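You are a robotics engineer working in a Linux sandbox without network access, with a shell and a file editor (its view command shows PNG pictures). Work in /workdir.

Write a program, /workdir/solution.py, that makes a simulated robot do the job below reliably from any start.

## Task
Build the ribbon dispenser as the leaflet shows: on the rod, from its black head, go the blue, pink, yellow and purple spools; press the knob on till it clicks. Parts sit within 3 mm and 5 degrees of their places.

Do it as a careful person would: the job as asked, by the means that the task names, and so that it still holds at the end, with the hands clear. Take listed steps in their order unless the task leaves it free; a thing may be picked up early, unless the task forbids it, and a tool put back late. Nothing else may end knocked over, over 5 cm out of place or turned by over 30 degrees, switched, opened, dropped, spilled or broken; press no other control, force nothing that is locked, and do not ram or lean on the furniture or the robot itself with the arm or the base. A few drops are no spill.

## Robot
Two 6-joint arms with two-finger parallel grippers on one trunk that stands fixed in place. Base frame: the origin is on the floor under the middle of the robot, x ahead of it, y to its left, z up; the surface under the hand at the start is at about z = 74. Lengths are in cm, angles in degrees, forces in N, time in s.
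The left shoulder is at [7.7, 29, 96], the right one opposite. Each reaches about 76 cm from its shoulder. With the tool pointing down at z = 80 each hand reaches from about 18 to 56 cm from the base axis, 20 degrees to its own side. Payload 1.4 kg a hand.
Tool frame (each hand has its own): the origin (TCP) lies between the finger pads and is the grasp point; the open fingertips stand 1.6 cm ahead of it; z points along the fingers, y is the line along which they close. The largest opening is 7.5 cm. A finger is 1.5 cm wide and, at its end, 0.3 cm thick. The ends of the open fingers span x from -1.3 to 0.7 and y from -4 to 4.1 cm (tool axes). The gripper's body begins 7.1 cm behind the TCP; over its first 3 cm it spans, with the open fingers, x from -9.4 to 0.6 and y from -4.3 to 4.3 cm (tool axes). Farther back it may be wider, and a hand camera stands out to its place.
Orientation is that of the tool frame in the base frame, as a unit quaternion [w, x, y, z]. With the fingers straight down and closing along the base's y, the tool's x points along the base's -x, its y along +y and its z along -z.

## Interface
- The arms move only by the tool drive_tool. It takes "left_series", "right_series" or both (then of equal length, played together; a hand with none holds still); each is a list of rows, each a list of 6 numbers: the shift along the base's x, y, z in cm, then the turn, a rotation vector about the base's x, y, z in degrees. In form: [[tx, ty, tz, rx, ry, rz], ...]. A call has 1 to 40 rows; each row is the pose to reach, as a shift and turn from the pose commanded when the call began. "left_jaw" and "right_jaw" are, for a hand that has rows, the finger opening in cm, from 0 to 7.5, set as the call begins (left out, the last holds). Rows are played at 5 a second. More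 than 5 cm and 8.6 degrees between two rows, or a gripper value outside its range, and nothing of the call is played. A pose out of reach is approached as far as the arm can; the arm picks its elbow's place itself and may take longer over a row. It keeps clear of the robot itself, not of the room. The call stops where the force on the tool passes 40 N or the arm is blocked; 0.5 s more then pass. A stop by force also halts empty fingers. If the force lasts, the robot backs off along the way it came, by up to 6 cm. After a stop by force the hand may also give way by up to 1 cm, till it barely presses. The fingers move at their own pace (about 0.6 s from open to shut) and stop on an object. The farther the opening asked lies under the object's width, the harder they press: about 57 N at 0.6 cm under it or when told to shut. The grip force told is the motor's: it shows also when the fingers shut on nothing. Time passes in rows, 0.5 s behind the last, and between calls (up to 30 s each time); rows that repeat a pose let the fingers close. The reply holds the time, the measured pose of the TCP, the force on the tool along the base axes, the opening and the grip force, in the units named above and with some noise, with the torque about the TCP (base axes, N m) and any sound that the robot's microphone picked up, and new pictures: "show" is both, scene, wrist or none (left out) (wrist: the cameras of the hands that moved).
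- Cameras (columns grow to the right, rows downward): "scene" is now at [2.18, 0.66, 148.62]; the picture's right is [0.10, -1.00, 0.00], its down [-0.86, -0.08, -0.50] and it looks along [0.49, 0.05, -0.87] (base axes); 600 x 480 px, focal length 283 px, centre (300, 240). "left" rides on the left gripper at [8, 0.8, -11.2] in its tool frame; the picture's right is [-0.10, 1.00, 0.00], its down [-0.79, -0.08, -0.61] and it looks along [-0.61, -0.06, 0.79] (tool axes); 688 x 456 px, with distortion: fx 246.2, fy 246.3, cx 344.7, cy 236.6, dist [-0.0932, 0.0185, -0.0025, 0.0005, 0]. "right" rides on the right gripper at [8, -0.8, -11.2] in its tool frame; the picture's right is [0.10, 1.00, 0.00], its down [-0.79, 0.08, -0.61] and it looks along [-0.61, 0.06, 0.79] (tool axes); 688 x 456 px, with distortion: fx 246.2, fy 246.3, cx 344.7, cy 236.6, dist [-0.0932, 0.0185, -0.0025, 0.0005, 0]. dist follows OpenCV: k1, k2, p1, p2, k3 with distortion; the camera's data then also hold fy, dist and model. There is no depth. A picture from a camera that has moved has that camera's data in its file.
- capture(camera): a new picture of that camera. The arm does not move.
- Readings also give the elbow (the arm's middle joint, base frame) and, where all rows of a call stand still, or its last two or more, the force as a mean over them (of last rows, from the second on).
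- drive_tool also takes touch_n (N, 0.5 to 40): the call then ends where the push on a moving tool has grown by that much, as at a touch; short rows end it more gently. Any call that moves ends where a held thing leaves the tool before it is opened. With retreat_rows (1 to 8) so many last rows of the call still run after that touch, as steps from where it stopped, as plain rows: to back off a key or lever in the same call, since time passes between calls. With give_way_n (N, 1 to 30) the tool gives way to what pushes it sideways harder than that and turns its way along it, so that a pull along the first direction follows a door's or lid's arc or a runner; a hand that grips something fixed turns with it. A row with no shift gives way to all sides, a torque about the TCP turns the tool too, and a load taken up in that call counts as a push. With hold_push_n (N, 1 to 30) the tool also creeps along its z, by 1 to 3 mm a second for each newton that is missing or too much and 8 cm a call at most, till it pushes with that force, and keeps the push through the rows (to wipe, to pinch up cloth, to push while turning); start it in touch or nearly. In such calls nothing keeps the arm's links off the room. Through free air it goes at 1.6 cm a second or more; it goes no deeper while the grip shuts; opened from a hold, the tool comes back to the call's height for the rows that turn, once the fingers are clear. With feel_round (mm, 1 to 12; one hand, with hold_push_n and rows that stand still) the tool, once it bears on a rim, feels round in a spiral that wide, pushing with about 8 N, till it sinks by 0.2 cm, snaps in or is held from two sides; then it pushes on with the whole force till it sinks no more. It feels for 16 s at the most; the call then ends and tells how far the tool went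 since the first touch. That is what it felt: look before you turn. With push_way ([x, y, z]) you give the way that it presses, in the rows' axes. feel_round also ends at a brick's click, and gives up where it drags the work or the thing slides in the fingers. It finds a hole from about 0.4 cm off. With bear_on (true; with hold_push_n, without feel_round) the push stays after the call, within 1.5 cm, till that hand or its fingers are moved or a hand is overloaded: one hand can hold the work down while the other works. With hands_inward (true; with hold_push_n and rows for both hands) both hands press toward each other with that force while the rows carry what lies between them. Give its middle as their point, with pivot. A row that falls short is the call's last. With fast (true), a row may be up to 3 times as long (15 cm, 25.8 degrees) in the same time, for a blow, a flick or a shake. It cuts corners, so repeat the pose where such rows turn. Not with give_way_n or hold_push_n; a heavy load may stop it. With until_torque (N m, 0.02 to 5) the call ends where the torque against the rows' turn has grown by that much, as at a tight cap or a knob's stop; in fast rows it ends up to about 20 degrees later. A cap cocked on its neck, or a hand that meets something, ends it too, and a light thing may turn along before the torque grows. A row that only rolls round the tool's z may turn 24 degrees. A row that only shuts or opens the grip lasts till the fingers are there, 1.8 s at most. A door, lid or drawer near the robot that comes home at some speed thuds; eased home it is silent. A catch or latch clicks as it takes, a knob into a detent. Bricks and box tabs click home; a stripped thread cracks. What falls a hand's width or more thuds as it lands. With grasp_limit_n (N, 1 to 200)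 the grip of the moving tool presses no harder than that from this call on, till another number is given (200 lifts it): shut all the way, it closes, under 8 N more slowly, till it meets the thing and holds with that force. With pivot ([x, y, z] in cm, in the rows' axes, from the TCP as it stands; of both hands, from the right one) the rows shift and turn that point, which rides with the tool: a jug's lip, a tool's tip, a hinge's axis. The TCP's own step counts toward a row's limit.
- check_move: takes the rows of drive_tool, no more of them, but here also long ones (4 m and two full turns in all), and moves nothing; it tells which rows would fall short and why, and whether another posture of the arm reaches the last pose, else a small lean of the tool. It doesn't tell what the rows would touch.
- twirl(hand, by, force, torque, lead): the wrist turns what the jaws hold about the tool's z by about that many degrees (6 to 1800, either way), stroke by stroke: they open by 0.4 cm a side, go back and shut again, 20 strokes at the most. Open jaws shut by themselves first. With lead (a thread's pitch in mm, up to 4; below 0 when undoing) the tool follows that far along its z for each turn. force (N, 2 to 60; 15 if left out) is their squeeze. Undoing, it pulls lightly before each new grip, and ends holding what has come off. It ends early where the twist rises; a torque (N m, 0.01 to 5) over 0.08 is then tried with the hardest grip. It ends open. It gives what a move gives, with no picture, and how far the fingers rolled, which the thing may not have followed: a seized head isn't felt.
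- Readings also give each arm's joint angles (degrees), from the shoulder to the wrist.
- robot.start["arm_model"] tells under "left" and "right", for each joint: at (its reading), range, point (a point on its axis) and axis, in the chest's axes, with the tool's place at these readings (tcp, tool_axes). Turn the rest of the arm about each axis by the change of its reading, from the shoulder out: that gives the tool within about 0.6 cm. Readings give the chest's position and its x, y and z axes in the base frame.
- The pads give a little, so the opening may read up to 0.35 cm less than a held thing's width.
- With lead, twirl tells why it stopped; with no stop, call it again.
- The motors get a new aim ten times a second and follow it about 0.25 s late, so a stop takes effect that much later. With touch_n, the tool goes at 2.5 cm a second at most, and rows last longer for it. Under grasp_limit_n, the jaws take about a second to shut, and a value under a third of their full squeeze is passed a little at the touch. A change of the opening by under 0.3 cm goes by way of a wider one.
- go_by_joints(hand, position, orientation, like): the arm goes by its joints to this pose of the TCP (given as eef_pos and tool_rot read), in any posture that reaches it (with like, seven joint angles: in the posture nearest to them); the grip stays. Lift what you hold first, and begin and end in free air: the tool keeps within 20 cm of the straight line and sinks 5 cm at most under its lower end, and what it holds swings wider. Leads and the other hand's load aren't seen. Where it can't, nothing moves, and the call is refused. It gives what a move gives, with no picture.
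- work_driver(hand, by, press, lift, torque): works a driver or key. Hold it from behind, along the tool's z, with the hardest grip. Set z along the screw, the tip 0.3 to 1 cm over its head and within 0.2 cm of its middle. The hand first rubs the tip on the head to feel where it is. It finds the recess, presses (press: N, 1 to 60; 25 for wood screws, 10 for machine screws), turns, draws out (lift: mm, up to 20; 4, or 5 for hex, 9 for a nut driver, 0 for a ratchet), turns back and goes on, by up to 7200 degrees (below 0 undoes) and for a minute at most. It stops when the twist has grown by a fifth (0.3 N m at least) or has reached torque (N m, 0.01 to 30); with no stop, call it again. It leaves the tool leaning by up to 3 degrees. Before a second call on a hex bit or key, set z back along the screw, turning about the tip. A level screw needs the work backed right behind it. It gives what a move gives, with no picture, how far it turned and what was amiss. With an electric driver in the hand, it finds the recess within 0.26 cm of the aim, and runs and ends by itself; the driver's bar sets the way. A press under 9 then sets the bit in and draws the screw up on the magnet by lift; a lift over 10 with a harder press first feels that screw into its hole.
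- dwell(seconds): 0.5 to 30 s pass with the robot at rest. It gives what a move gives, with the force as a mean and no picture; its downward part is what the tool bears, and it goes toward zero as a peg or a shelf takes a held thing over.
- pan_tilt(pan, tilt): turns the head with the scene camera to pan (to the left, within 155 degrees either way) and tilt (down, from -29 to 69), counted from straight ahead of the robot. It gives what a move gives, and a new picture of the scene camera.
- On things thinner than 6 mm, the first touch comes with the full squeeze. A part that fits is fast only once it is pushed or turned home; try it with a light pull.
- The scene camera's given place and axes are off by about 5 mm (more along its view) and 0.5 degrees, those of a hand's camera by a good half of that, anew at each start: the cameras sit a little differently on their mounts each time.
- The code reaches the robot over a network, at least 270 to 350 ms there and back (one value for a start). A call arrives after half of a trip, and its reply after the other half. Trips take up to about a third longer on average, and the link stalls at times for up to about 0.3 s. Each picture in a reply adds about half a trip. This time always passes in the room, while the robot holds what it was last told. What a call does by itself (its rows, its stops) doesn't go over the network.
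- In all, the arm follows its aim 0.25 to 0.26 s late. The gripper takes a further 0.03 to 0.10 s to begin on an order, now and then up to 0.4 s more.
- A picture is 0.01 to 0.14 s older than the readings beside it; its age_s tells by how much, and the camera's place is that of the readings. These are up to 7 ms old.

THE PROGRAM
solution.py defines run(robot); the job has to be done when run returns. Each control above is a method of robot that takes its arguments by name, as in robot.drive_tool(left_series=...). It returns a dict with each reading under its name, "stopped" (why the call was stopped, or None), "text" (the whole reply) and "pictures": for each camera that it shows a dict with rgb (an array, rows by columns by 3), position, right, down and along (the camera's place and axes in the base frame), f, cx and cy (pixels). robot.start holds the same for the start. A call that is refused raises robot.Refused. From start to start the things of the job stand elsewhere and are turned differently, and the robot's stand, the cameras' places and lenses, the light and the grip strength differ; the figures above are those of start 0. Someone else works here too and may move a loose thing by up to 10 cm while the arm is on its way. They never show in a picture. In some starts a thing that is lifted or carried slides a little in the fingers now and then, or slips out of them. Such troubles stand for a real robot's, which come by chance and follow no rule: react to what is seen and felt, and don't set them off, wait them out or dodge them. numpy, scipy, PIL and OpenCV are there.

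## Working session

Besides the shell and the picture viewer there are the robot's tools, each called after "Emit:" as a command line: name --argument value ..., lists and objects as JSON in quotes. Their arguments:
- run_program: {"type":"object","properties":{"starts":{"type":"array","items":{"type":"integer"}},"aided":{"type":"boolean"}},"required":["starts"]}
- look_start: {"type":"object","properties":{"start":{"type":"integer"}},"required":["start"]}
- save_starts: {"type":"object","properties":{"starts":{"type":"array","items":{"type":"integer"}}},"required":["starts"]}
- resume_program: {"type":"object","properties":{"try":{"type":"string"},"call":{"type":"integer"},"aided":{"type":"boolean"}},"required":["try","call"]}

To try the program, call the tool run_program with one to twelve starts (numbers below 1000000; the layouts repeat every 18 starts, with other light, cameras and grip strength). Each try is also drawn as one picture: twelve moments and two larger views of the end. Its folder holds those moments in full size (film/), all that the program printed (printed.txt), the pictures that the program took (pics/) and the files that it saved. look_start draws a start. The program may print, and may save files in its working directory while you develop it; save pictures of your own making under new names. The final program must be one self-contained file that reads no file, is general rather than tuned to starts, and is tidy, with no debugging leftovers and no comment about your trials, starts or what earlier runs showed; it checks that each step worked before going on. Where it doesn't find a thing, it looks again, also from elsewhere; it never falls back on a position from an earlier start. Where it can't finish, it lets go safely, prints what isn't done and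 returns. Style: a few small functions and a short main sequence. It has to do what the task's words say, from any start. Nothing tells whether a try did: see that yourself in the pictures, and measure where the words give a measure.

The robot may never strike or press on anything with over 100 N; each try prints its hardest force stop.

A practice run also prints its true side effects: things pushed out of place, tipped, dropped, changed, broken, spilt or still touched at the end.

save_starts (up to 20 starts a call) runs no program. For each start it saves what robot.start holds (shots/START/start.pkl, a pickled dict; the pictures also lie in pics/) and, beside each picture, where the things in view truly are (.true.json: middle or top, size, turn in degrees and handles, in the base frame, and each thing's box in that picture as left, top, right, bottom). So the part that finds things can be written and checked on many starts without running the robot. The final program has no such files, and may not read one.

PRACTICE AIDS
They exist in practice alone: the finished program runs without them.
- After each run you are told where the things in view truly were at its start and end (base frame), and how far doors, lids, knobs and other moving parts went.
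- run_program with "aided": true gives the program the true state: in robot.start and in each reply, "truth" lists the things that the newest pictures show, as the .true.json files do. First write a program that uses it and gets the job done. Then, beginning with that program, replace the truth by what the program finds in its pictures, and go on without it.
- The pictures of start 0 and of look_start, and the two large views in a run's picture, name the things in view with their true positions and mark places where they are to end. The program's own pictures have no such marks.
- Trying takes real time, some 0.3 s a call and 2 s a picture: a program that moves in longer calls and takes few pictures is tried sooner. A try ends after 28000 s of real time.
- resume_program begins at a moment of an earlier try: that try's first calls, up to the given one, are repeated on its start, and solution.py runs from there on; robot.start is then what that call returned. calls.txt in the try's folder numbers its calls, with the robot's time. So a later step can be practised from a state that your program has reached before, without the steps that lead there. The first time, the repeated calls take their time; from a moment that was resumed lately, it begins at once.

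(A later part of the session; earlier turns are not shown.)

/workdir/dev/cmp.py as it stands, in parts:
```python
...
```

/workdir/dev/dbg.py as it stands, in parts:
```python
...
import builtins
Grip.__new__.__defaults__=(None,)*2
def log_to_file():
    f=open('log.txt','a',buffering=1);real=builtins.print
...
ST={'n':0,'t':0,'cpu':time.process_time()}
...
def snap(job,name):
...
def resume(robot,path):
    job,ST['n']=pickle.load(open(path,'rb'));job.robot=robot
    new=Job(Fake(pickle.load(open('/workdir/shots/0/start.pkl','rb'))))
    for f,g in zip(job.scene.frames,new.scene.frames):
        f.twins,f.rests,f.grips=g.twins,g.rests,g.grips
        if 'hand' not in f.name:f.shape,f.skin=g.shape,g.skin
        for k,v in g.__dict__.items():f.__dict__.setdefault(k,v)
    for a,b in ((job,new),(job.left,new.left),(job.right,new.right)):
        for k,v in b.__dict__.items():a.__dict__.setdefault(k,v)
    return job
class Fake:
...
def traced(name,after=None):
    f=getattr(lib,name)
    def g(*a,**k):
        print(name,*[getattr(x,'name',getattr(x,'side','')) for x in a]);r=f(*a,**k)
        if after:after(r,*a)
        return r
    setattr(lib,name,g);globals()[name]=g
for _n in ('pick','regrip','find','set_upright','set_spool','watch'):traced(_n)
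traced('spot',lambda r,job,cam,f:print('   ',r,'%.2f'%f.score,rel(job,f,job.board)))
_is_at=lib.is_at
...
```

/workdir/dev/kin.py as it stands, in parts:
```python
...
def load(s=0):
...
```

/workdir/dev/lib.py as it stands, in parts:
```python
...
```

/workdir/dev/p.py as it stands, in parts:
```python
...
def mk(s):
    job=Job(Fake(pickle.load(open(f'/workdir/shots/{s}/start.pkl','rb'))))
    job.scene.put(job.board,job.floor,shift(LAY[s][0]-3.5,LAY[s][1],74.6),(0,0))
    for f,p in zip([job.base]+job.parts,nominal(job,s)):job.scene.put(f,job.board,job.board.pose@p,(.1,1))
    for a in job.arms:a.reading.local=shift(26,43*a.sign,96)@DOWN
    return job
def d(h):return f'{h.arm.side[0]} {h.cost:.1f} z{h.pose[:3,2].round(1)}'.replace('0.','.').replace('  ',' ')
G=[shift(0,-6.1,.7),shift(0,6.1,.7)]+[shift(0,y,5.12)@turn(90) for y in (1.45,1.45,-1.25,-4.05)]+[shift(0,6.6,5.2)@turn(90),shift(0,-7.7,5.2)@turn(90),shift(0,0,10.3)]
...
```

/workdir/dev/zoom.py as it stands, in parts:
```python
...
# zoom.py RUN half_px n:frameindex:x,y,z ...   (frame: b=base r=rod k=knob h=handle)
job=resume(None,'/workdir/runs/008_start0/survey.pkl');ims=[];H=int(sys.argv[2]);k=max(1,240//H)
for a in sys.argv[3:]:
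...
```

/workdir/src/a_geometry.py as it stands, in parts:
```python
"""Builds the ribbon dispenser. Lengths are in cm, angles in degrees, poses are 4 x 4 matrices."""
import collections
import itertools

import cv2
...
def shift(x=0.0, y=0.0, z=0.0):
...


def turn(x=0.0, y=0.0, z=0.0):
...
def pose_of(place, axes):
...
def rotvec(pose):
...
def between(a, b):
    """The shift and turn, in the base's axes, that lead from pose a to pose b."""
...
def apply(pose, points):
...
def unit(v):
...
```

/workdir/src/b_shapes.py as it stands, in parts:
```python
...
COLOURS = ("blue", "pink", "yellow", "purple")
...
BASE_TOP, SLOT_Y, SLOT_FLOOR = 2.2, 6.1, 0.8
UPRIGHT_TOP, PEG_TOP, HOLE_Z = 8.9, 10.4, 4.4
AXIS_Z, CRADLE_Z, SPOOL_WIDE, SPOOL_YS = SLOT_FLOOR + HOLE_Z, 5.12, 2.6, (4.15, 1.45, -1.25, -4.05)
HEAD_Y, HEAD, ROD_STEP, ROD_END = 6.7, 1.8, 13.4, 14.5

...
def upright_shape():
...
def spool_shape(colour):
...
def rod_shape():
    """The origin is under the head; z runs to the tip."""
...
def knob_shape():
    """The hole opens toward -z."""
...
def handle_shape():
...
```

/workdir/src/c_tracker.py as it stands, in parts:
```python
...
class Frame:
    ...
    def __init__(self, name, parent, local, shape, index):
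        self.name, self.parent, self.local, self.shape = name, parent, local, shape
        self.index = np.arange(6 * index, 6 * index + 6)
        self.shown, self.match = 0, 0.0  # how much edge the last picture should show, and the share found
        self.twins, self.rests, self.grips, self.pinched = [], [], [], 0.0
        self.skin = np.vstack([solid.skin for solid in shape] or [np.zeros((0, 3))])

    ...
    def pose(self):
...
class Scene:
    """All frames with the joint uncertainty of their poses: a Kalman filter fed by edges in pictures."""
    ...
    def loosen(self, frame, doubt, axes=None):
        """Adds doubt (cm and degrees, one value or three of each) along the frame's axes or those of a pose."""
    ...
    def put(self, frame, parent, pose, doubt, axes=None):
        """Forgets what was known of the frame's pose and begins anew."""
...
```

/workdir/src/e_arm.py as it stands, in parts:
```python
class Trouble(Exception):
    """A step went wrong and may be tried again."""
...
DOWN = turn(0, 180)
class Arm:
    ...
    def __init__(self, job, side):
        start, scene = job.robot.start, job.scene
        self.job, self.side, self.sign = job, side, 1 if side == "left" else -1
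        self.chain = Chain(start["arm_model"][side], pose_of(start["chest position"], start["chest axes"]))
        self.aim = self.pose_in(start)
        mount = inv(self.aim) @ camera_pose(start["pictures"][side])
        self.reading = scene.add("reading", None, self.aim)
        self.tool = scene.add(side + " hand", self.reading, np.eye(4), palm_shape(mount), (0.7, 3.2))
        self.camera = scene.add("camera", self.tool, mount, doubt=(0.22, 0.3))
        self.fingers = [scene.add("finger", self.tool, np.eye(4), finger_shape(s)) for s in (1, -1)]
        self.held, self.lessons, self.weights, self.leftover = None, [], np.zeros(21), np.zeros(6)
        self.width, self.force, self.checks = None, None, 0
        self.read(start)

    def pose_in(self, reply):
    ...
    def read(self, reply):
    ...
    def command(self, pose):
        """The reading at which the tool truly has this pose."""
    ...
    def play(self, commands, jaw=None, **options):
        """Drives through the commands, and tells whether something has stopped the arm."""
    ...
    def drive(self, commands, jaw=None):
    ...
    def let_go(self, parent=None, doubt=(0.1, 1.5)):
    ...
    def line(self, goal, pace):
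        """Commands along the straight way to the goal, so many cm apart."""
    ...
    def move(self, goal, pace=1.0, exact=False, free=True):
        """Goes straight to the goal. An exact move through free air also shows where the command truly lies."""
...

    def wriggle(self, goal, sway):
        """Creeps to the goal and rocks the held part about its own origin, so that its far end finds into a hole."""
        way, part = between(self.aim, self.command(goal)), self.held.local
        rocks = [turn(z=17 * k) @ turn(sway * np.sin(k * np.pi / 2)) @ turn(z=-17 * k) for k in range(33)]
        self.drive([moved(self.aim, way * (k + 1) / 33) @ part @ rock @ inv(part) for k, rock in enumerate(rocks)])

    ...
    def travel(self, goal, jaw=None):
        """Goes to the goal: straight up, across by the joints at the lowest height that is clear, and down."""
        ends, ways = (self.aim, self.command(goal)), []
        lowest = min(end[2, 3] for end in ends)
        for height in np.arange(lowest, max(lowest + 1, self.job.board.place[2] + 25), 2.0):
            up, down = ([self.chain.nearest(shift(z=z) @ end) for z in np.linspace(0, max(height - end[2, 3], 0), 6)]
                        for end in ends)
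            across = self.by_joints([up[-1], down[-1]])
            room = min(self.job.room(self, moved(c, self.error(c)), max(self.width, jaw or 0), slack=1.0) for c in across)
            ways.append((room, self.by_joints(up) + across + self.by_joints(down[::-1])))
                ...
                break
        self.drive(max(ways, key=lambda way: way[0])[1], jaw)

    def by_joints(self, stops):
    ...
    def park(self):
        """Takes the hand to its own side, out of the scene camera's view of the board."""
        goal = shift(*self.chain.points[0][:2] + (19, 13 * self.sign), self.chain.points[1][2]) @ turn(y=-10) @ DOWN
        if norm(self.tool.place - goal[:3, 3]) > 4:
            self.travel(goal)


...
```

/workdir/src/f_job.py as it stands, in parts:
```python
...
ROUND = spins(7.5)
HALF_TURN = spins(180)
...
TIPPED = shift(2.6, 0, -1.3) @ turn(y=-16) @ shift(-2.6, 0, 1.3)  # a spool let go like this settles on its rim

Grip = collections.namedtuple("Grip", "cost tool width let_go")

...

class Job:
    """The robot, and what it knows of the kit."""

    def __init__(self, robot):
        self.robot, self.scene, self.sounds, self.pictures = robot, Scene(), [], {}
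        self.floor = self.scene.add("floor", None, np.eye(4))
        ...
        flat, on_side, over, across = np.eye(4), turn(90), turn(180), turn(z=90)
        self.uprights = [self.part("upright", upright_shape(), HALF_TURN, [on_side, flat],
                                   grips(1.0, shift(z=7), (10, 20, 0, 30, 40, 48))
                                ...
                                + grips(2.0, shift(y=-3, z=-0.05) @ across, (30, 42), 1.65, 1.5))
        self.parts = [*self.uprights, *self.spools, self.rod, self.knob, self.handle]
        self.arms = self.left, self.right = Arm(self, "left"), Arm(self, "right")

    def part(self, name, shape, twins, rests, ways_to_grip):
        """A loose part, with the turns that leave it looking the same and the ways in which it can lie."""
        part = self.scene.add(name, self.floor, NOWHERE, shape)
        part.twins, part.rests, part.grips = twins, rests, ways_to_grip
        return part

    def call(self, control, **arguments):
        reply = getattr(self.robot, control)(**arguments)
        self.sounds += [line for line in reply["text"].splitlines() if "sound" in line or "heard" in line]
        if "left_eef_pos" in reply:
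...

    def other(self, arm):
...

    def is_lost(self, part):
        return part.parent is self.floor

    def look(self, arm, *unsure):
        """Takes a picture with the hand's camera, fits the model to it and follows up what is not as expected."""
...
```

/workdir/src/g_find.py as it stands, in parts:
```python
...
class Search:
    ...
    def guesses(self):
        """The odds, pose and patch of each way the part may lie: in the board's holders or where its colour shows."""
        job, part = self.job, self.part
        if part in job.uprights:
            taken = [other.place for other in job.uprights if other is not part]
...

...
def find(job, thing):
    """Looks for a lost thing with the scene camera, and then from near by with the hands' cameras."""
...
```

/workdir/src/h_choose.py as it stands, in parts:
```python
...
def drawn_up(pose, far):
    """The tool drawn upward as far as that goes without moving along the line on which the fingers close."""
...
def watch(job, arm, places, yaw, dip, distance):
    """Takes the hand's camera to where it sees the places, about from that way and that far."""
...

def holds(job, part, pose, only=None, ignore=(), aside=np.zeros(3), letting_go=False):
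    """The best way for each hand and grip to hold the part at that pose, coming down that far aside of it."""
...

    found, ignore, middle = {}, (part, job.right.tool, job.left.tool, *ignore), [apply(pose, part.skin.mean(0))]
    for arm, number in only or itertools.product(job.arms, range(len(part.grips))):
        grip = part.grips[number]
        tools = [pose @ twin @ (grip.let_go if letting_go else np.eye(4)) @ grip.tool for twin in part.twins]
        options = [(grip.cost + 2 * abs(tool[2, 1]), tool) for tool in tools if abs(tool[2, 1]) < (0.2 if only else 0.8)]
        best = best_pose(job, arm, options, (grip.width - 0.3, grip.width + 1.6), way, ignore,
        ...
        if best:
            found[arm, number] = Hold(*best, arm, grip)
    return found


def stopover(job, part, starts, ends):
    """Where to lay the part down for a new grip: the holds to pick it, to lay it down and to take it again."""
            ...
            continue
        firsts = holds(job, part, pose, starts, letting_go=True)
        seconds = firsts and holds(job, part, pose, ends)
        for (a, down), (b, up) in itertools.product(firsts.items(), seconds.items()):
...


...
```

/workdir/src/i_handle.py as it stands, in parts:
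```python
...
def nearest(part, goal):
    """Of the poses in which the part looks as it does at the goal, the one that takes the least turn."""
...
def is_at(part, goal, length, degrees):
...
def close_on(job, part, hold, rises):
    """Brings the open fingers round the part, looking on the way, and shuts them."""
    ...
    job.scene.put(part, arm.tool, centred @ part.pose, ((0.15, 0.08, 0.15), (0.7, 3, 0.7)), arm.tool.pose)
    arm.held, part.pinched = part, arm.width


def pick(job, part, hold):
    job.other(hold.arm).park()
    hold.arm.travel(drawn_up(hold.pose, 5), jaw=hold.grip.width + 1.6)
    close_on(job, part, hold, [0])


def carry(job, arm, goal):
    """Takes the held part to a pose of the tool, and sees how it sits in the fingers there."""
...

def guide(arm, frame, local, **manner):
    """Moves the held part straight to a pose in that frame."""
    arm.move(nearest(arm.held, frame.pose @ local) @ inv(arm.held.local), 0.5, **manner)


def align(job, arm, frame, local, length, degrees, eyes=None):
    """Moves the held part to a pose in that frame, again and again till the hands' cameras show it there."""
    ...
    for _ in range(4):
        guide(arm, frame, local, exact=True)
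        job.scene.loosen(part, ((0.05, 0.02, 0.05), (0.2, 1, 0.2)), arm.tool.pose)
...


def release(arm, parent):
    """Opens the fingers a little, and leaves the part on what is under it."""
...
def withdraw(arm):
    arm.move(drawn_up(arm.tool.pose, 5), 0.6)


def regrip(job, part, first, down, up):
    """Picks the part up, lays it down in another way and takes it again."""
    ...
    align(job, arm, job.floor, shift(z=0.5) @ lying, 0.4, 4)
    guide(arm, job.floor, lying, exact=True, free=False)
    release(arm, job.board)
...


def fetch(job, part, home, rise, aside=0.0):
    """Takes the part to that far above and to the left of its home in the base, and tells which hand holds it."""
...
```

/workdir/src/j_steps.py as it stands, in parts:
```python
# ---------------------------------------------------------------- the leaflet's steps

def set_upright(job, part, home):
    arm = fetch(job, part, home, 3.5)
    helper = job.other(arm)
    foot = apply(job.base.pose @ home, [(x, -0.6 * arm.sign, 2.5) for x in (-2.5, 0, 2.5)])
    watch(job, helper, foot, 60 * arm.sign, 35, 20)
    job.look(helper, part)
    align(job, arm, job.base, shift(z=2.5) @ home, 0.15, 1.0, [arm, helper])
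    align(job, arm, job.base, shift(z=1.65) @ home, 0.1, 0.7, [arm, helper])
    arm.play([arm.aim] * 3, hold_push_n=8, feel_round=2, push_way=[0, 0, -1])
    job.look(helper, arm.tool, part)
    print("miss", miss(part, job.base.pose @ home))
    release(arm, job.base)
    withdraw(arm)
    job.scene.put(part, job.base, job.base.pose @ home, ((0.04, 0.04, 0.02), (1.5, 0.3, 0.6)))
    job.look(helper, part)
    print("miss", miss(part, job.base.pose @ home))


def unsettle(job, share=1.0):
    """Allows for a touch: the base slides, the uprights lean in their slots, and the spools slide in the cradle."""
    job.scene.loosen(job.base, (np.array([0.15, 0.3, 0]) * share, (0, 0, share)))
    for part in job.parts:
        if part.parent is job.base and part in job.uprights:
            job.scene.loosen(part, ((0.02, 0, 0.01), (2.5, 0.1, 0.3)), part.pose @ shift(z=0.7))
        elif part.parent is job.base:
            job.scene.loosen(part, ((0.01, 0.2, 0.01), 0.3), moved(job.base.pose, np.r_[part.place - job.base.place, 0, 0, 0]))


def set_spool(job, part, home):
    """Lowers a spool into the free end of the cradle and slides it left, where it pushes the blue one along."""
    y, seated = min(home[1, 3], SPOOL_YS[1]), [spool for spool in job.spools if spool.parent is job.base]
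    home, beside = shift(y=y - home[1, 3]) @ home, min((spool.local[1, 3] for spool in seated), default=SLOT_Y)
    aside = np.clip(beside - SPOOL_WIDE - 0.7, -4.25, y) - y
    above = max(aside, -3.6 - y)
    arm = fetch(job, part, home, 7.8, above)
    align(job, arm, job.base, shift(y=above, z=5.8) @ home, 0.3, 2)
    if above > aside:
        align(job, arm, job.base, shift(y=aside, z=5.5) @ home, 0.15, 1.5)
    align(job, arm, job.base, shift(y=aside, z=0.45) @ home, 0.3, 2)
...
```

```bash
cd /workdir && python - <<'E'
def sub(p,*pairs):
    s=open(p).read()
    for a,b in pairs:
        assert s.count(a)==1,(p,a,s.count(a))
        s=s.replace(a,b)
    open(p,'w').write(s)
open('dev/sub.py','w').write('''def sub(p,*pairs):
    s=open(p).read()
    for a,b in pairs:
        assert s.count(a)==1,(p,a,s.count(a))
        s=s.replace(a,b)
    open(p,'w').write(s)
''')
sub('src/b_shapes.py',("(4.15, 1.45, -1.25, -4.05)","(4.2, 1.4, -1.4, -4.2)"),
 ("HEAD_Y, HEAD, ROD_STEP, ROD_END = 6.7, 1.8, 13.4, 14.5","HEAD_Y, HEAD, ROD_STEP, ROD_END, KNOB_Y, HANDLE_Z = 6.7, 1.8, 13.4, 14.5, -7.6, 10.3"))
sub('src/c_tracker.py',("self.twins, self.rests, self.grips, self.pinched = [], [], [], 0.0","self.home, self.twins, self.rests, self.grips, self.pinched = None, [], [], [], 0.0"))
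sub('src/e_arm.py',
 ("        self.width, self.force, self.checks = None, None, 0\n","        self.width, self.force, self.checks = None, None, 0\n        self.hold, self.clear = None, self.aim  # how it took its last part, and where it last was in free air\n"),
 ('''    def wriggle(self, goal, sway):
        """Creeps to the goal and rocks the held part about its own origin, so that its far end finds into a hole."""
        way, part = between(self.aim, self.command(goal)), self.held.local
''','''    def wriggle(self, goal, sway, pivot):
        """Creeps to the goal and rocks the held part about a point on its axis, so that its end finds its mate."""
        way, part = between(self.aim, self.command(goal)), self.held.local @ shift(z=pivot)
'''),
 ("        self.drive(max(ways, key=lambda way: way[0])[1], jaw)\n","        self.clear = None\n        self.drive(max(ways, key=lambda way: way[0])[1], jaw)\n        self.clear = goal\n"),
 ("        if norm(self.tool.place - goal[:3, 3]) > 4:","        if not self.held and norm(self.tool.place - goal[:3, 3]) > 4:"))
s=open('src/f_job.py').read()
a=s.index("Grip = collections");b=s.index("class Job:")
s=s[:a]+'''
class Grip:
    """A way to hold a part: the tool's pose in the part's frame, and how the part is tipped when it is let go."""

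    def __init__(self, cost, tool, width, let_go):
        self.cost, self.tool, self.width, self.let_go = cost, tool, width, let_go


def grips(width, at, tilts, back=0.0, cost=0.0, let_go=np.eye(4)):
    """Grips of a part, the best first: tilted about the line on which the fingers close, and drawn back."""
    return [Grip(cost + 0.25 * k, at @ turn(y=-tilt) @ DOWN @ shift(z=-back), width, let_go)
            for k, tilt in enumerate(tilts)]


'''+s[b:]
a=s.index("        self.uprights = [self.part(");b=s.index("        self.parts = [")
s=s[:a]+'''        self.uprights = [self.part("upright", upright_shape(), shift(0, y, SLOT_FLOOR), HALF_TURN, [on_side, flat],
                                   grips(1.0, shift(z=7), (10, 20, 0, 30, 40, 48))
                                   + grips(5.0, shift(z=6.5) @ across, (52, 60, -42), 1.5, 3))
                         for y in (-SLOT_Y, SLOT_Y)]
        self.spools = [self.part(colour + " spool", spool_shape(colour), shift(0, y, CRADLE_Z) @ on_side,
                                 ROUND + [over @ spin for spin in ROUND], [flat, on_side],
                                 grips(5.2, flat, (44, 48, 40, 52), 0.9, 0, TIPPED)
                                 + grips(5.2, shift(z=-0.5), (108, 115, 100, 92, 122, 128), 1.0))
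                       for colour, y in zip(COLOURS, SPOOL_YS)]
        self.rod = self.part("rod", rod_shape(), shift(0, HEAD_Y, AXIS_Z) @ on_side, ROUND, [turn(93.5)],
                             grips(2.38, shift(z=-1.1), (-118, -105, -90), 0.7)
                             + grips(2.38, shift(z=-1.4), (137, 141, 105, 90), 0.8, 0.5))
        self.knob = self.part("knob", knob_shape(), shift(0, KNOB_Y, AXIS_Z) @ on_side, ROUND, [flat, over, on_side],
                              grips(2.4, shift(z=0.4), (-30, -25, -33, 48), 0.75)
                              + grips(2.4, flat, (140, -132), 1.3, 2))
        self.handle = self.part("handle", handle_shape(), shift(z=HANDLE_Z),
                                HALF_TURN + [over @ spin for spin in HALF_TURN], [flat, turn(y=90)],
                                grips(2.0, shift(z=-0.25) @ across, (15, 0, -15), 1.65)
                                + grips(2.0, shift(z=-0.05) @ across, (30, 42), 1.65, 0.5)
                                + grips(2.0, shift(y=-3, z=-0.05) @ across, (30, 42), 1.65, 1.5))
'''+s[b:]
open('src/f_job.py','w').write(s)
sub('src/f_job.py',('''    def part(self, name, shape, twins, rests, ways_to_grip):
        """A loose part, with the turns that leave it looking the same and the ways in which it can lie."""''','''    def part(self, name, shape, home, twins, rests, ways_to_grip):
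        """A part, its place in the base, the turns that leave it looking the same and the ways in which it can lie."""'''),
 ("part.twins, part.rests, part.grips = twins, rests, ways_to_grip","part.home, part.twins, part.rests, part.grips = home, twins, rests, ways_to_grip"),
 ('''        self.sounds += [line for line in reply["text"].splitlines() if "sound" in line or "heard" in line]''','''        self.sounds += "".join(line for line in reply["text"].splitlines() if line.startswith("heard"))'''),
 ("robot, Scene(), [], {}",'robot, Scene(), "", {}'),
 ('''    def is_lost(self, part):''','''    def seated(self, parts):
        return [part for part in parts if part.parent is self.base]

    def is_lost(self, part):'''))
sub('src/g_find.py',('''        """The odds, pose and patch of each way the part may lie: in the board's holders or where its colour shows."""
        job, part = self.job, self.part
''','''        """The odds, pose and patch of each way the part may lie: in its place or holder, or where its colour shows."""
        job, part = self.job, self.part
        yield 1, job.base.pose @ part.home, []
'''))
sub('src/h_choose.py',('''    for arm, number in only or itertools.product(job.arms, range(len(part.grips))):
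        grip = part.grips[number]
''','''    for arm, grip in ways:
'''),("found[arm, number] =","found[arm, grip] ="),
('def holds(job, part, pose, only=None, ignore=(), aside=np.zeros(3), letting_go=False):','def holds(job, part, pose, ways, aside=np.zeros(3), slant=0.8, letting_go=False):'),
('''    found, ignore, middle = {}, (part, job.right.tool, job.left.tool, *ignore), [apply(pose, part.skin.mean(0))]
''','''    ignore = (part, job.right.tool, job.left.tool, *job.seated(job.spools if part in job.spools else []))
    found, middle = {}, [apply(pose, part.skin.mean(0))]
'''),("< (0.2 if only else 0.8)]","< slant]"),
("holds(job, part, pose, starts, letting_go=True)","holds(job, part, pose, starts, slant=0.2, letting_go=True)"),
("holds(job, part, pose, ends)","holds(job, part, pose, ends, slant=0.2)"))
s=open('src/i_handle.py').read()
s=s[:s.index("def fetch(")]+'''def fetch(job, part, home, rise, aside=0.0, arms=None):
    """Takes the part to that far above and to the left of a place in the base, and tells which hand holds it."""
    for thing in (job.base, part):
        if job.is_lost(thing):
            find(job, thing)
    planned = job.base.pose
    starts = ({(arm, arm.hold.grip): arm.hold for arm in job.arms if arm.held is part}
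              or holds(job, part, part.pose, itertools.product(job.arms, part.grips)))
    ends = holds(job, part, planned @ home, itertools.product(arms or job.arms, part.grips), aside * planned[:3, 1])
    if not (starts and ends):
        raise Trouble(f"no hand has room for the {part.name}")
    both = min((key for key in starts if key in ends), key=lambda key: starts[key].cost + ends[key].cost, default=None)
    if both:
        pick(job, part, starts[both])
        end = ends[both]
    else:
        *way, end = stopover(job, part, starts, ends)
        regrip(job, part, *way)
    carry(job, end.arm, job.base.pose @ shift(0, aside, rise) @ inv(planned) @ end.pose)
    return end.arm


def take_hold(job, part, ways):
    """Grips a part where it sits, and tells with which hand."""
    hold = min(holds(job, part, part.pose, ways).values(), key=lambda hold: hold.cost, default=None)
    if not hold:
        raise Trouble(f"no hand has room for the {part.name}")
    pick(job, part, hold)
    return hold.arm


def back_off(arm):
    """Takes the hand back to where it last was in free air; the fingers keep only what they carry."""
    if not arm.held:
        arm.grip(arm.width + 1.0)
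    arm.move(drawn_up(arm.tool.pose, 3) if arm.clear is None else arm.clear, 0.5)


def put_back(job, arm):
    """Lays the held part down where the hand took it."""
    arm.travel(drawn_up(arm.hold.pose, 3))
    arm.play(arm.line(arm.hold.pose, 0.3), touch_n=8)
    release(arm, job.board)
    withdraw(arm)
'''
open('src/i_handle.py','w').write(s)
sub('src/i_handle.py',("    arm.held, part.pinched = part, arm.width\n","    arm.held, arm.hold, part.pinched = part, hold._replace(pose=arm.tool.pose), arm.width\n"),
('''    job.other(hold.arm).park()
    hold.arm.travel(drawn_up(hold.pose, 5), jaw=hold.grip.width + 1.6)
    close_on(job, part, hold, [0])
''','''    if hold.arm.held is not part:
        job.other(hold.arm).park()
        hold.arm.travel(drawn_up(hold.pose, 5), jaw=hold.grip.width + 1.6)
        close_on(job, part, hold, [0])
'''),
('''    arm.move(drawn_up(arm.tool.pose, 5), 0.6)
''','''    arm.clear = drawn_up(arm.tool.pose, 5)
    arm.move(arm.clear, 0.6)
'''),
('''def guide(arm, frame, local, **manner):
    """Moves the held part straight to a pose in that frame."""
    arm.move(nearest(arm.held, frame.pose @ local) @ inv(arm.held.local), 0.5, **manner)
''','''def guide(arm, goal, free=False, sway=0.0, pivot=0.0):
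    """Moves the held part straight to the goal; with sway, it rocks by so many degrees on the way."""
    tool = nearest(arm.held, goal) @ inv(arm.held.local)
    if sway:
        arm.wriggle(tool, sway, pivot)
    arm.move(tool, 0.5, exact=True, free=free)
'''),
("guide(arm, frame, local, exact=True)","guide(arm, frame.pose @ local, free=True)"),
("guide(arm, job.floor, lying, exact=True, free=False)","guide(arm, lying)"))
open('src/j_steps.py','w').write('''# ---------------------------------------------------------------- the leaflet's steps

SLIDING = grips(5.2, shift(z=-0.2), (108, 100, 116, 92, 124), 1.15)  # these touch neither neighbour of a spool


def unsettle(job, share=1.0):
    """Allows for a touch: the base slides, the uprights lean in their slots, and other parts slide between them."""
    job.scene.loosen(job.base, (np.array([0.15, 0.3, 0]) * share, (0, 0, share)))
    for part in job.seated(job.parts):
        if part in job.uprights:
            job.scene.loosen(part, ((0.02, 0, 0.01), (2.5 * share, 0.1, 0.3)), part.pose @ shift(z=0.7))
        else:
            job.scene.loosen(part, ((0.01, 0.2 * share, 0.01), 0.3), job.base.pose @ shift(*part.local[:3, 3]))


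def stand_by(job, arm, places, yaw, dip):
    """Lets a free hand look at places of the base, from the front turned by yaw."""
    watch(job, arm, apply(job.base.pose, places), rotvec(job.base.pose)[2] + yaw, dip, 21)
    job.look(arm, *filter(None, [job.other(arm).held]))


def check(job, part, home, length, degrees):
    if not is_at(part, job.base.pose @ home, length, degrees) or (part.shown > 30 and part.match < 0.2):
        raise Trouble(f"the {part.name} is not in its place")


def set_upright(job, part):
    arm = fetch(job, part, part.home, 3.5)
    helper = job.other(arm)
    stand_by(job, helper, apply(part.home, [(x, -0.6 * arm.sign, 2.5) for x in (-2.5, 0, 2.5)]), 60 * arm.sign, 35)
    align(job, arm, job.base, shift(z=2.5) @ part.home, 0.2, 1.2, [arm, helper])
    align(job, arm, job.base, shift(z=1.65) @ part.home, 0.1, 0.7, [arm, helper])
    arm.play([arm.aim] * 3, hold_push_n=8, feel_round=2, push_way=[0, 0, -1])
    unsettle(job, 0.5)
    job.look(helper, arm.tool, part)
    check(job, part, part.home, 0.45, 6)
    release(arm, job.base)
    withdraw(arm)
    job.scene.put(part, job.base, job.base.pose @ part.home, ((0.04, 0.04, 0.02), (1.5, 0.3, 0.6)))
    job.look(helper, part)
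    check(job, part, part.home, 0.3, 5)


def set_spool(job, part):
    """Lowers a spool into the free end of the cradle and slides it left; the pink one pushes the blue one home."""
    y, seated = min(part.home[1, 3] + 0.15, 1.55), job.seated([spool for spool in job.spools if spool is not part])
    home, beside = shift(y=y - part.home[1, 3]) @ part.home, min((spool.local[1, 3] for spool in seated), default=SLOT_Y)
    aside = np.clip(beside - SPOOL_WIDE - 0.7, -4.25, y) - y
    above = max(aside, -3.6 - y)
    arm = fetch(job, part, home, 7.8, above)
    align(job, arm, job.base, shift(y=above, z=5.8) @ home, 0.3, 2)
    if above > aside:
        align(job, arm, job.base, shift(y=aside, z=5.5) @ home, 0.15, 1.5)
    align(job, arm, job.base, shift(y=aside, z=0.45) @ home, 0.3, 2)
    check(job, part, shift(y=aside, z=0.45) @ home, 0.7, 8)
    guide(arm, job.base.pose @ shift(z=0.15) @ home)
    release(arm, job.base)
    withdraw(arm)
    for pusher, pushed in itertools.pairwise([part, *seated[::-1]]):
        pushed.local = shift(y=max(pusher.local[1, 3] + SPOOL_WIDE - pushed.local[1, 3], 0)) @ pushed.local
    unsettle(job, 0.6)
    job.look(arm, part)
    check(job, part, home, 0.6, 6)


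def space_spools(job, _):
    """Slides the inner spools, and with them the outer ones, till all four are seen in their places."""
    for _ in range(5):
        job.left.park()
        unsettle(job)
        stand_by(job, job.right, [(-2, y, 7) for y in SPOOL_YS], 0, 40)
        job.look(job.right, job.base, *job.uprights, *job.spools)
        offs = [abs(spool.local[1, 3] - spool.home[1, 3]) for spool in job.spools]
        if max(offs) < 0.18:
            return
        (outer, inner), side = (job.spools[:2], 1) if np.argmax(offs) < 2 else (job.spools[:1:-1], -1)
        arm = take_hold(job, inner, itertools.product(job.arms, SLIDING))
        if abs(outer.local[1, 3]) < SPOOL_YS[0] - 0.08:
            guide(arm, job.base.pose @ shift(y=0.25 * side) @ inner.home)
        align(job, arm, job.base, shift(y=0.03 * side) @ inner.home, 0.12, 5, free=False)
        release(arm, job.base)
        withdraw(arm)
    raise Trouble("the spools do not stay in their places")


def mouth(job, upright):
    """Where the rod enters an upright; z runs along the line through both holes."""
    right, left = (apply(part.pose, HOLE_Z * Z) for part in job.uprights)
    way = unit(right - left)
    return pose_of(apply(upright.pose, HOLE_Z * Z) - 0.5 * way, [np.cross(Z, way), Z, way])


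def feed(job, upright, depth, sway=0.0):
    """Moves the rod's tip to that depth in an upright's hole, and tells where in the hole it is then seen."""
    goal = mouth(job, upright) @ shift(z=depth - ROD_END)
    goal = goal @ shift(z=min((inv(job.base.pose) @ goal)[1, 3] - HEAD_Y, 0))
    guide(job.left, goal, free=depth < 0 and upright is job.uprights[1], sway=sway)
    unsettle(job)
    for eye in (job.right, job.left):
        job.look(eye, job.base, *job.uprights)
    return apply(inv(mouth(job, upright)) @ job.rod.pose, ROD_END * Z)


def thread(job, upright):
    """Takes the rod's thin tip, and then the step behind it, through an upright."""
    tip = -Z
    for attempt in range(6):
        if tip[2] < 0.35:
            for _ in range(3):
                if norm(feed(job, upright, -0.4)[:2]) < 0.15:
                    break
            tip = feed(job, upright, 0.8, 1.8 * (attempt > 0))
        else:
            tip = feed(job, upright, 2.2, 1.6)
        if tip[2] > ROD_END - ROD_STEP + 0.35:
            return
    raise Trouble("the rod does not go through an upright")


def set_rod(job, part):
    fetch(job, part, shift(y=0.5) @ part.home, 0, ROD_END + 1, [job.left])
    for yaw, dip in ((30, 58), (0, 22)):
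        stand_by(job, job.right, [(-2.6, SLOT_Y, AXIS_Z), (-0.5, 10, 5.7), (-0.5, 14, 5.7)], yaw, dip)
    thread(job, job.uprights[1])
    stand_by(job, job.right, [(0, -7.2, AXIS_Z), (-2.7, -4, AXIS_Z)], 50, 25)
    thread(job, job.uprights[0])
    feed(job, job.uprights[0], 3)
    check(job, part, part.home, 0.6, 4)
    release(job.left, job.base)
    withdraw(job.left)


def press_together(job, force):
    """Lets both hands push toward each other."""
    still = [[0.0] * 6] * 8
    job.call("drive_tool", left_series=still, right_series=still, hands_inward=True, hold_push_n=force)
    for arm in job.arms:
        arm.aim, arm.checks = arm.reading.pose, 0


def set_knob(job, part):
    """The right hand presses the knob on while the left one holds the rod by its head."""
    fetch(job, part, part.home, 0, -2.4, [job.right])
    stand_by(job, job.left, [(-2.6, -SLOT_Y, AXIS_Z), (-0.3, KNOB_Y, AXIS_Z)], -15, 22)
    align(job, job.right, job.base, shift(y=-1.8) @ part.home, 0.3, 1.5, [job.right, job.left])
    take_hold(job, job.rod, itertools.product([job.left], job.rod.grips))
    guide(job.left, job.base.pose @ job.rod.home)
    job.scene.put(job.left.let_go(), job.base, job.base.pose @ job.rod.home, ((0.04, 0.04, 0.15), 0.15))
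    job.sounds = ""
    for force, sway in ((7, 0), (10, 1.0), (16, 1.6), (24, 2.2)):
        unsettle(job)
        job.look(job.right, job.base)
        align(job, job.right, job.base, shift(y=-1.45, z=-0.04) @ part.home, 0.1, 1.5)
        guide(job.right, job.base.pose @ shift(y=-0.5, z=-0.04) @ part.home, sway=sway, pivot=ROD_END)
        press_together(job, force)
        if "snap" in job.sounds or "click" in job.sounds:
            break
    else:
        raise Trouble("the knob does not click")
    job.left.grip(job.left.width + 1.3)
    release(job.right, job.base)
    job.scene.put(part, job.base, job.base.pose @ part.home, (0.15, 0.5))
    for arm in job.arms:
        withdraw(arm)


def on_peg(upright, rise, tilt):
    """The handle's pose in the base with a hole that far above the upright's peg, and tilted about that hole."""
    peg = apply(upright.local, PEG_TOP * Z)
    return shift(*peg + rise * Z) @ turn(tilt) @ shift(0, -np.sign(peg[1]) * SLOT_Y, 0.6)


def set_handle(job, part):
    """Hooks the handle on the peg that leans more, draws that along till the other peg fits, and presses it down."""
    arm = fetch(job, part, part.home, 3.2)
    eyes = [arm, job.other(arm)]
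    stand_by(job, eyes[1], [(-1.2, y, HANDLE_Z) for y in (-SLOT_Y, 0, SLOT_Y)], 0, 22)
    unsettle(job)
    job.look(eyes[1], *job.uprights)
    second, first = sorted(job.uprights, key=lambda upright: abs(on_peg(upright, 0, 0)[1, 3]))
    tilt = -4 * np.sign(first.home[1, 3])
    align(job, arm, job.base, on_peg(first, 0.35, tilt), 0.12, 0.8, eyes)
    guide(arm, job.base.pose @ on_peg(first, -0.6, tilt))
    align(job, arm, job.base, on_peg(second, 0.25, tilt), 0.15, 1.2, eyes, free=False)
    guide(arm, job.base.pose @ on_peg(second, -0.7, 0))
    guide(arm, job.base.pose @ shift(z=-0.1) @ part.home)
    unsettle(job)
    job.scene.loosen(part, ((0.2, 0.02, 0.2), (0.2, 4, 0.2)), arm.tool.pose)
    job.look(eyes[1], arm.tool, part, *job.uprights)
    check(job, part, part.home, 0.45, 3)
    release(arm, job.base)
    withdraw(arm)
    job.look(eyes[1], part)
    check(job, part, part.home, 0.3, 3)
''')
sub('src/i_handle.py',("def align(job, arm, frame, local, length, degrees, eyes=None):","def align(job, arm, frame, local, length, degrees, eyes=None, free=True):"),("guide(arm, frame.pose @ local, free=True)","guide(arm, frame.pose @ local, free)"))
open('src/k_main.py','w').write('''# ---------------------------------------------------------------- the whole job

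def recover(job, keep):
    """Gets both hands clear after a step went wrong; unless told to keep it, a hand lays down what it holds."""
    for arm in job.arms:
        with contextlib.suppress(Trouble, job.robot.Refused):
            back_off(arm)
        with contextlib.suppress(Trouble, job.robot.Refused):
            if arm.held and not keep:
                put_back(job, arm)
            arm.park()


def persist(job, task, *arguments):
    """Tries a task several times, and tells whether it worked."""
    for keep in (True, True, False, True, True, False):
        try:
            task(job, *arguments)
            return True
        except (Trouble, job.robot.Refused) as trouble:
            print(f"{task.__name__}: {trouble}")
            recover(job, keep)
    return False


def run(robot):
    job = Job(robot)
    steps = [("finding the kit", survey),
             *((f"the {side} upright", set_upright, part) for side, part in zip(("right", "left"), job.uprights)),
             *((f"the {part.name}", set_spool, part) for part in job.spools),
             ("the spools' spacing", space_spools),
             ("the rod", set_rod, job.rod),
             ("the knob", set_knob, job.knob),
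             ("the spools' spacing on the rod", space_spools),
             ("the handle", set_handle, job.handle),
             ("the last check of the spools", space_spools)]
    while steps and persist(job, *steps[0][1:]):
        steps.pop(0)
    recover(job, keep=False)
    print("Not done: " + ", ".join(name for name, *_ in steps) if steps else "The dispenser is built.")
''')
sub('src/a_geometry.py',("import collections\n","import collections\nimport contextlib\n"))
sub('src/j_steps.py',("def space_spools(job, _):","def space_spools(job):"))
sub('dev/dbg.py',("Grip.__new__.__defaults__=(None,)*2\n","""import functools
class _U(pickle.Unpickler):
    def find_class(s,m,n):
        if n=='Grip' and s.old:return collections.namedtuple('Grip','a b c d',defaults=(None,)*2)
        return super().find_class(m,n)
def unpickle(path):
    for old in (False,True):
        try:u=_U(open(path,'rb'));u.old=old;r=u.load()
        except TypeError:continue
        return r
"""),
("job,ST['n']=pickle.load(open(path,'rb'));job.robot=robot","job,ST['n']=unpickle(path);job.robot=robot;job.sounds=''"),
("f.twins,f.rests,f.grips=g.twins,g.rests,g.grips","""for a in job.arms:
            if a.held is f and getattr(a,'hold',None) and a.hold.grip in f.grips:a.hold=a.hold._replace(grip=g.grips[f.grips.index(a.hold.grip)])
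        f.home,f.twins,f.rests,f.grips=g.home,g.twins,g.rests,g.grips"""),
("    def g(*a,**k):\n","    @functools.wraps(f)\n    def g(*a,**k):\n"),
("'set_spool','watch')","'set_spool','watch','space_spools','set_rod','set_knob','set_handle','recover','put_back')"),
("traced('spot',","traced('feed',lambda r,job,*a:print('   tip',a[1:],r,job.base.local[:3,3]))\ntraced('spot',"))
E
cat >> dev/dbg.py <<'E'
def state(job):
    return ' '.join(f"{f.name[:2]}{f.local[1,3]:.2f}" if f not in job.uprights else f"peg{apply(f.local,PEG_TOP*Z)[1]:.2f}" for f in job.seated(job.parts))
def true_state():
    T={t['name']+str(t['centre'][1]>0)*('upright' in t['name']):t['centre'] for t in ST.get('truth') or []};b=T.get('dispenser base',[0,0,0])
    return ' '.join(f"{n[:2] if 'spool' in n[-6:] else n[-5:]}{c[1]-b[1]:.1f}" for n,c in T.items() if abs(c[0]-b[0])<1 and abs(c[1]-b[1])<9)
_persist=lib.persist
def persist(job,task,*a):
    ST['step']=ST.get('step',-1)+1
    if ST['step']<ST.get('skip',0):return True
    if ST['step']>=ST.get('stop',99):return False
    r=_persist(job,task,*a);snap(job,f"step{ST['step']}.pkl")
    print(f"STEP {ST['step']} {task.__name__} {r} call {ST['n']} t{ST['t']:.0f} cpu{time.process_time():.0f}",state(job),'|',true_state())
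    return r
lib.persist=persist
def go(robot,run=None,after=None,stop=99):
    """runs the whole job, or resumes behind a step"""
    log_to_file();ST['stop']=stop
    if run:
        job=resume(robot,run if run.endswith('.pkl') else f'/workdir/runs/{run}/step{after}.pkl');ST['skip']=after+1
        real=lib.Job
        def once(r):lib.Job=real;return job
        lib.Job=once
    lib.run(robot)
E
cat > solution.py <<'E'
import sys; sys.path.insert(0,'/workdir/dev')
import dbg
def run(robot):
    dbg.go(robot,'/workdir/runs/014_start0/sp3.pkl',6)
E
python - <<'E'
import sys; sys.path.insert(0,'/workdir/dev')
from dbg import *
j=resume(None,'/workdir/runs/014_start0/sp3.pkl');print(state(j))
print([(k[0].side,round(h.cost,1)) for k,h in holds(j,j.spools[2],j.spools[2].pose,itertools.product(j.arms,SLIDING)).items()])
E
```

```text
peg6.76 peg-6.10 bl1.39 pi1.31 ye-1.32 pu-4.10
[('left', np.float64(0.8)), ('left', np.float64(1.6)), ('left', np.float64(1.2)), ('left', np.float64(2.3)), ('right', np.float64(1.6)), ('right', np.float64(1.9)), ('right', np.float64(2.1)), ('right', np.float64(1.9))]
```

```bash
cd /workdir && python - <<'E'
import sys; sys.path.insert(0,'/workdir/dev')
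from dbg import *
j=resume(None,'/workdir/runs/014_start0/sp3.pkl')
for u in j.uprights:j.scene.put(u,j.base,j.base.pose@u.home,((0.04, 0.04, 0.02), (1.5, 0.3, 0.6)))
for s,y in zip(j.spools,(4.2,1.55,-1.25,-4.1)):j.scene.put(s,j.base,j.base.pose@shift(0,y,CRADLE_Z)@turn(90),(.1,1))
snap(j,'/workdir/runs/014_start0/step6.pkl')
E
cat > solution.py <<'E'
import sys; sys.path.insert(0,'/workdir/dev')
import dbg
def run(robot):
    dbg.go(robot,'014_start0',6)
E
```

```text
(no output)
```

Emit:
resume_program --try "014_start0" --call 218 --aided true

```text
start 0: the program ran to its end; ended at 1229 s after 192 calls; force stops 0; side effects: none; picture: runs/022_start0/film.png
truly, at the start (base frame, cm): dispenser upright middle [45.0, 16.5, 80.0], turned -90.0 degrees; dispenser upright middle [45.0, 22.5, 80.0], turned -90.0 degrees; blue ribbon spool middle [46.0, -25.0, 75.9], turned -90.0 degrees; pink ribbon spool middle [37.5, -16.0, 75.9], turned -90.0 degrees; yellow ribbon spool middle [46.0, -16.0, 75.9], turned -90.0 degrees; purple ribbon spool middle [37.5, -25.0, 75.9], turned -90.0 degrees; steel spool rod middle [35.7, 23.1, 76.6], turned 0.0 degrees; dispenser handle middle [35.5, 2.0, 75.2], turned -90.0 degrees; red rod knob middle [35.5, -10.0, 75.5], turned -90.0 degrees; ribbon project board middle [41.5, 0.0, 75.5], turned -90.0 degrees; dispenser base middle [45.0, 0.0, 76.1], turned -90.0 degrees; dispenser leaflet middle [65.4, -4.3, 87.3], turned -89.0 degrees; red napkin middle [36.4, -49.5, 75.7], its own corners [[42.9, -39.8, 74.5], [38.7, -46.4, 74.0], [28.7, -59.0, 74.1], [40.9, -48.3, 77.8]], 28% lying open; folded cream t-shirt middle [57.3, -49.3, 77.1], turned -89.0 degrees; folded cream t-shirt middle [56.6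, -48.8, 75.0], turned -91.0 degrees
truly, at the end (base frame, cm): dispenser upright middle [45.0, -6.2, 80.6], turned -90.0 degrees; dispenser upright middle [45.0, 6.1, 80.6], turned -90.0 degrees; blue ribbon spool middle [45.0, 4.3, 79.7], turned 0.0 degrees; pink ribbon spool middle [45.0, 1.3, 79.7], turned 0.0 degrees; yellow ribbon spool middle [45.0, -1.4, 79.7], turned 180.0 degrees; purple ribbon spool middle [45.0, -4.2, 79.7], turned 0.0 degrees; steel spool rod middle [35.7, 23.1, 76.6], turned 0.0 degrees; dispenser handle middle [35.5, 2.0, 75.2], turned -90.0 degrees; red rod knob middle [35.5, -10.0, 75.5], turned -90.0 degrees; red napkin middle [36.4, -49.5, 75.7], its own corners [[42.9, -39.8, 74.5], [38.7, -46.4, 74.0], [28.7, -59.0, 74.1], [40.9, -48.3, 77.8]], 28% lying open; folded cream t-shirt middle [57.3, -49.3, 77.1], turned -89.0 degrees; folded cream t-shirt middle [56.6, -48.8, 75.0], turned -91.0 degrees
```

```bash
cd /workdir; dev/lg 022_start0 | grep -v ' drive ' | cut -c1-150 | head -70;  dev/lg 022_start0 | grep -E '^[a-zA-Z_]+:|STEP'
```

```text
space_spools 
watch right 
 [220] look r [-.34 .2 0 -.48 -1.11 -.32] boar 264/.75 base 179/.50
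 [221] look r [.04 0 0 0 .12 .02] boar 266/.78 base 178/.50 base 178/.50 upri 90/.59 upri 90/.59 blue 56/.69 pink 74/.53 yell 78/.48 purp 66/.37
pick yellow spool 
 [225] look l [-.62 .09 -.13 .5 -.03 .03] boar 100/.58 base 27/.54 yell 76/.55
 [227] look l [.1 .1 0 .02 .35 .05] boar 58/.57 base 44/.30 yell 60/.64
 [228] l grip 2 t696 lag [0 -.01 -.01 -.18 -.01 -.11] w5.06 [0 0 2]
 [230] look l [.01 -.02 -.01 .02 -.13 .1] boar 52/.59 base 27/.60 yell 63/.61
 miss yellow [.04 .05 0 -.04 0 .03]
 [231] l grip 2 t701 lag [-.08 .03 -.08 .2 .07 -.03] w6.35 [1 -1 0]
watch right 
 [236] look r [.11 -.03 -.01 .01 .18 -.05] boar 269/.80 base 178/.49
 [237] look r [.02 0 .01 .01 .05 .02] boar 269/.78 base 178/.48 base 178/.48 upri 92/.62 upri 93/.59 blue 53/.53 pink 59/.45 yell 62/.55 purp 47/.32
pick pink spool 
 [239] look r [.06 -.06 .06 .43 .45 .23] boar 118/.58 base 14/.07 pink 78/.48
 [241] look r [.04 -.03 -.06 -.05 -.08 .02] boar 75/.52 base 22/.81 pink 65/.74
 [243] r grip 2 t743 lag [.03 -.04 -.07 -.15 -.27 .05] w5.08 [1 1 1]
 [245] look r [-.01 .01 .04 .07 .09 -.05] boar 69/.53 base 31/.69 pink 64/.51
 miss pink s [-.01 .02 -.02 .09 0 -.25]
 [246] r grip 2 t748 lag [.04 -.06 -.01 .06 -.22 .14] w6.37 [-1 0 0]
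watch right 
 [249] look r [-.12 .03 -.08 -.41 -.45 -.15] boar 269/.78 base 173/.48
 FOLLOW purple spool 45 .28 .40 [-.34 -.13 -.78 -3.36 -.06 -6.28]
 [250] look r [.02 0 0 .01 .07 .02] boar 272/.78 base 163/.49 base 163/.49 upri 93/.59 upri 92/.62 blue 69/.44 pink 61/.47 yell 63/.52 purp 45/.40
pick yellow spool 
 [254] look l [-.04 -.15 .13 -.01 -.39 -.05] boar 111/.56 base 12/.59 yell 81/.79
 [256] look l [.03 .05 -.04 -.01 .08 -.17] boar 84/.50 base 21/.91 yell 66/.66
 [257] l grip 2 t787 lag [.01 -.06 .02 .09 -.16 -.11] w5.06 [0 0 1]
 [259] look l [0 -.01 -.02 .05 .09 .09] boar 84/.49 base 21/.90 yell 55/.69
 miss yellow [.01 .06 -.03 1.32 -.01 -.21]
 [260] l grip 2 t792 lag [.06 0 -.06 -.02 -.03 .09] w6.35 [0 0 0]
watch right 
 [265] look r [-.05 .07 .03 -.01 -.14 0] boar 271/.76 base 170/.45
 [266] look r [.02 0 .01 0 .06 .01] boar 271/.76 base 171/.43 base 171/.43 upri 91/.60 upri 92/.62 blue 74/.42 pink 58/.53 yell 78/.46 purp 43/.58
pick yellow spool 
 [270] look l [.03 .04 .07 .12 -.13 .2] boar 112/.58 base 21/.77 yell 81/.75
 [272] look l [-.06 -.08 -.07 -.14 .22 -.21] boar 84/.50 base 21/.95 yell 61/.66
 [273] l grip 2 t842 lag [.03 .05 -.01 .05 -.14 .05] w5.06 [1 0 0]
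 [275] look l [.01 .04 -.03 .06 -.11 .11] boar 83/.48 base 21/.96 yell 61/.55
 miss yellow [.02 -.14 -.08 -1.29 0 -.36]
 [277] look l [-.02 .01 0 -.05 -.07 .09] boar 83/.49 base 21/.96 yell 49/.60
 miss yellow [.02 -.08 -.05 -.05 0 -.07]
 [278] l grip 2 t851 lag [.09 .07 .08 .16 0 .19] w6.35 [-1 1 0]
watch right 
 [283] look r [-.04 .02 -.01 0 -.04 .02] boar 274/.78 base 168/.47
 [284] look r [.02 0 0 .01 .04 .01] boar 275/.80 base 169/.48 base 169/.48 upri 93/.61 upri 91/.63 blue 59/.38 pink 48/.50 yell 61/.55 purp 36/.45
pick pink spool 
 [286] look r [.09 -.02 .07 .31 .16 .23] boar 123/.63 base 21/.92 pink 78/.33
 [288] look r [.08 -.13 -.04 -.08 .11 -.09] boar 70/.51 base 38/.57 pink 61/.46
 [290] r grip 2 t892 lag [-.03 .05 -.04 -.03 -.28 .06] w5.08 [1 1 0]
 [292] look r [.03 .01 .02 .03 .04 .05] boar 61/.58 base 32/.66 pink 57/.49
 miss pink s [.02 .03 -.11 -2.9 0 -.86]
 [293] r grip 2 t897 lag [-.01 -.13 .06 -.31 -.17 -.14] w6.37 [0 0 0]
space_spools: the spools do not stay in their places
recover 
 [295] l grip 2 t902 lag [.02 .04 -.07 -.31 .06 -.17] w7.34 [0 0 0]
 [297] r grip 2 t904 lag [0 -.07 -.23 .03 .22 .21] w7.38 [1 0 -1]
space_spools 
watch right 
 [302] look r [-.2 .11 -.03 -.29 -.33 -.19] boar 271/.75 base 169/.41
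 [303] look r [.03 0 0 0 .06 .01] boar 272/.77 base 170/.46 base 170/.46 upri 96/.58 upri 90/.64 blue 68/.45 pink 80/.35 yell 63/.61 purp 32/.44
pick pink spool 
 [305] look r [.06 .02 .04 .3 .16 .25] boar 116/.62 base 18/.83 pink 78/.36
 [307] look r [.04 -.09 -.06 -.12 .04 .05] boar 63/.58 base 35/.69 pink 51/.34
 [309] r grip 2 t944 lag [-.03 0 .02 -.12 .04 -.06] w5.08 [0 0 1]
 [311] look r [.01 .01 .04 .08 .14 -.06] boar 60/.59 base 27/.77 pink 62/.52
 miss pink s [.02 -.05 -.16 2.77 -.04 .82]
 [313] look r [.01 .02 .02 .05 .08 -.04] boar 57/.57 base 28/.76 pink 55/.44
 miss pink s [-.02 -.02 -.06 .33 0 .02]
space_spools: the spools do not stay in their places
space_spools: the pink spool is no longer where it was
space_spools: no hand has room for the pink spool
space_spools: no hand has room for the pink spool
space_spools: no hand has room for the pink spool
space_spools: no hand has room for the pink spool
STEP 7 space_spools False call 406 t1224 cpu54 peg-6.15 peg6.15 bl4.38 ye-1.46 pu-4.31 | 
```

```bash
cd /workdir && sed -i "s#job=resume(None,'/workdir/runs/008_start0/survey.pkl')#job=resume(None,'/workdir/runs/014_start0/step6.pkl')#" dev/zoom.py dev/cmp.py && python dev/cmp.py 022_start0 221 303 blue pink yellow purple | grep -E '^(221|237|250|266|284|303)' | sed -E 's/([^0-9])0\./\1./g'; python dev/zoom.py 022_start0 80 221:b:-2,0,6 237:b:-2,0,6 249:b:-2,0,6 250:b:-2,0,6 284:b:-2,0,6 241:b:0,1.4,6
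```

```text
221 r blu [-.13 4.4 5.25] err[.09 .09 .14] | pin [-.02 1.88 5.18] err[.2 .17 .07] | yel [-.05 -.89 5.15] err[.16 .1 .04] | pur [-.07 -4.35 5.06] err[.15 -.15 -.05]
237 r blu [-. 4.42 5.17] err[.24 .1 .07] | pin [. 1.85 5.18] err[.24 .12 .07] | yel [-.14 -1.53 5.26] err[.1 -.05 .15] | pur [-.01 -4.39 5.05] err[.23 -.21 -.06]
250 r blu [.01 4.44 5.17] err[.26 .1 .06] | pin [-.06 1.31 5.23] err[.19 -.03 .12] | yel [-.04 -1.57 5.21] err[.21 -.11 .1] | pur [-.37 -4.49 4.35] err[-.12 -.33 -.76]
266 r blu [.01 4.41 5.2] err[.24 .09 .09] | pin [. 1.31 5.2] err[.24 -.01 .09] | yel [-.01 -1.43 5.19] err[.22 .05 .08] | pur [-.4 -4.45 4.38] err[-.17 -.27 -.73]
284 r blu [-. 4.42 5.2] err[.22 .09 .09] | pin [. 1.38 5.19] err[.23 .05 .08] | yel [-.15 -1.45 5.29] err[.08 -.08 .18] | pur [-.39 -4.41 4.37] err[-.16 -.24 -.74]
303 r blu [.01 4.4 5.2] err[.23 .07 .09] | pin [-.08 1.44 5.28] err[.14 .11 .17] | yel [-.03 -1.49 5.22] err[.19 -.12 .11] | pur [-.39 -4.36 4.39] err[-.18 -.19 -.73]
```

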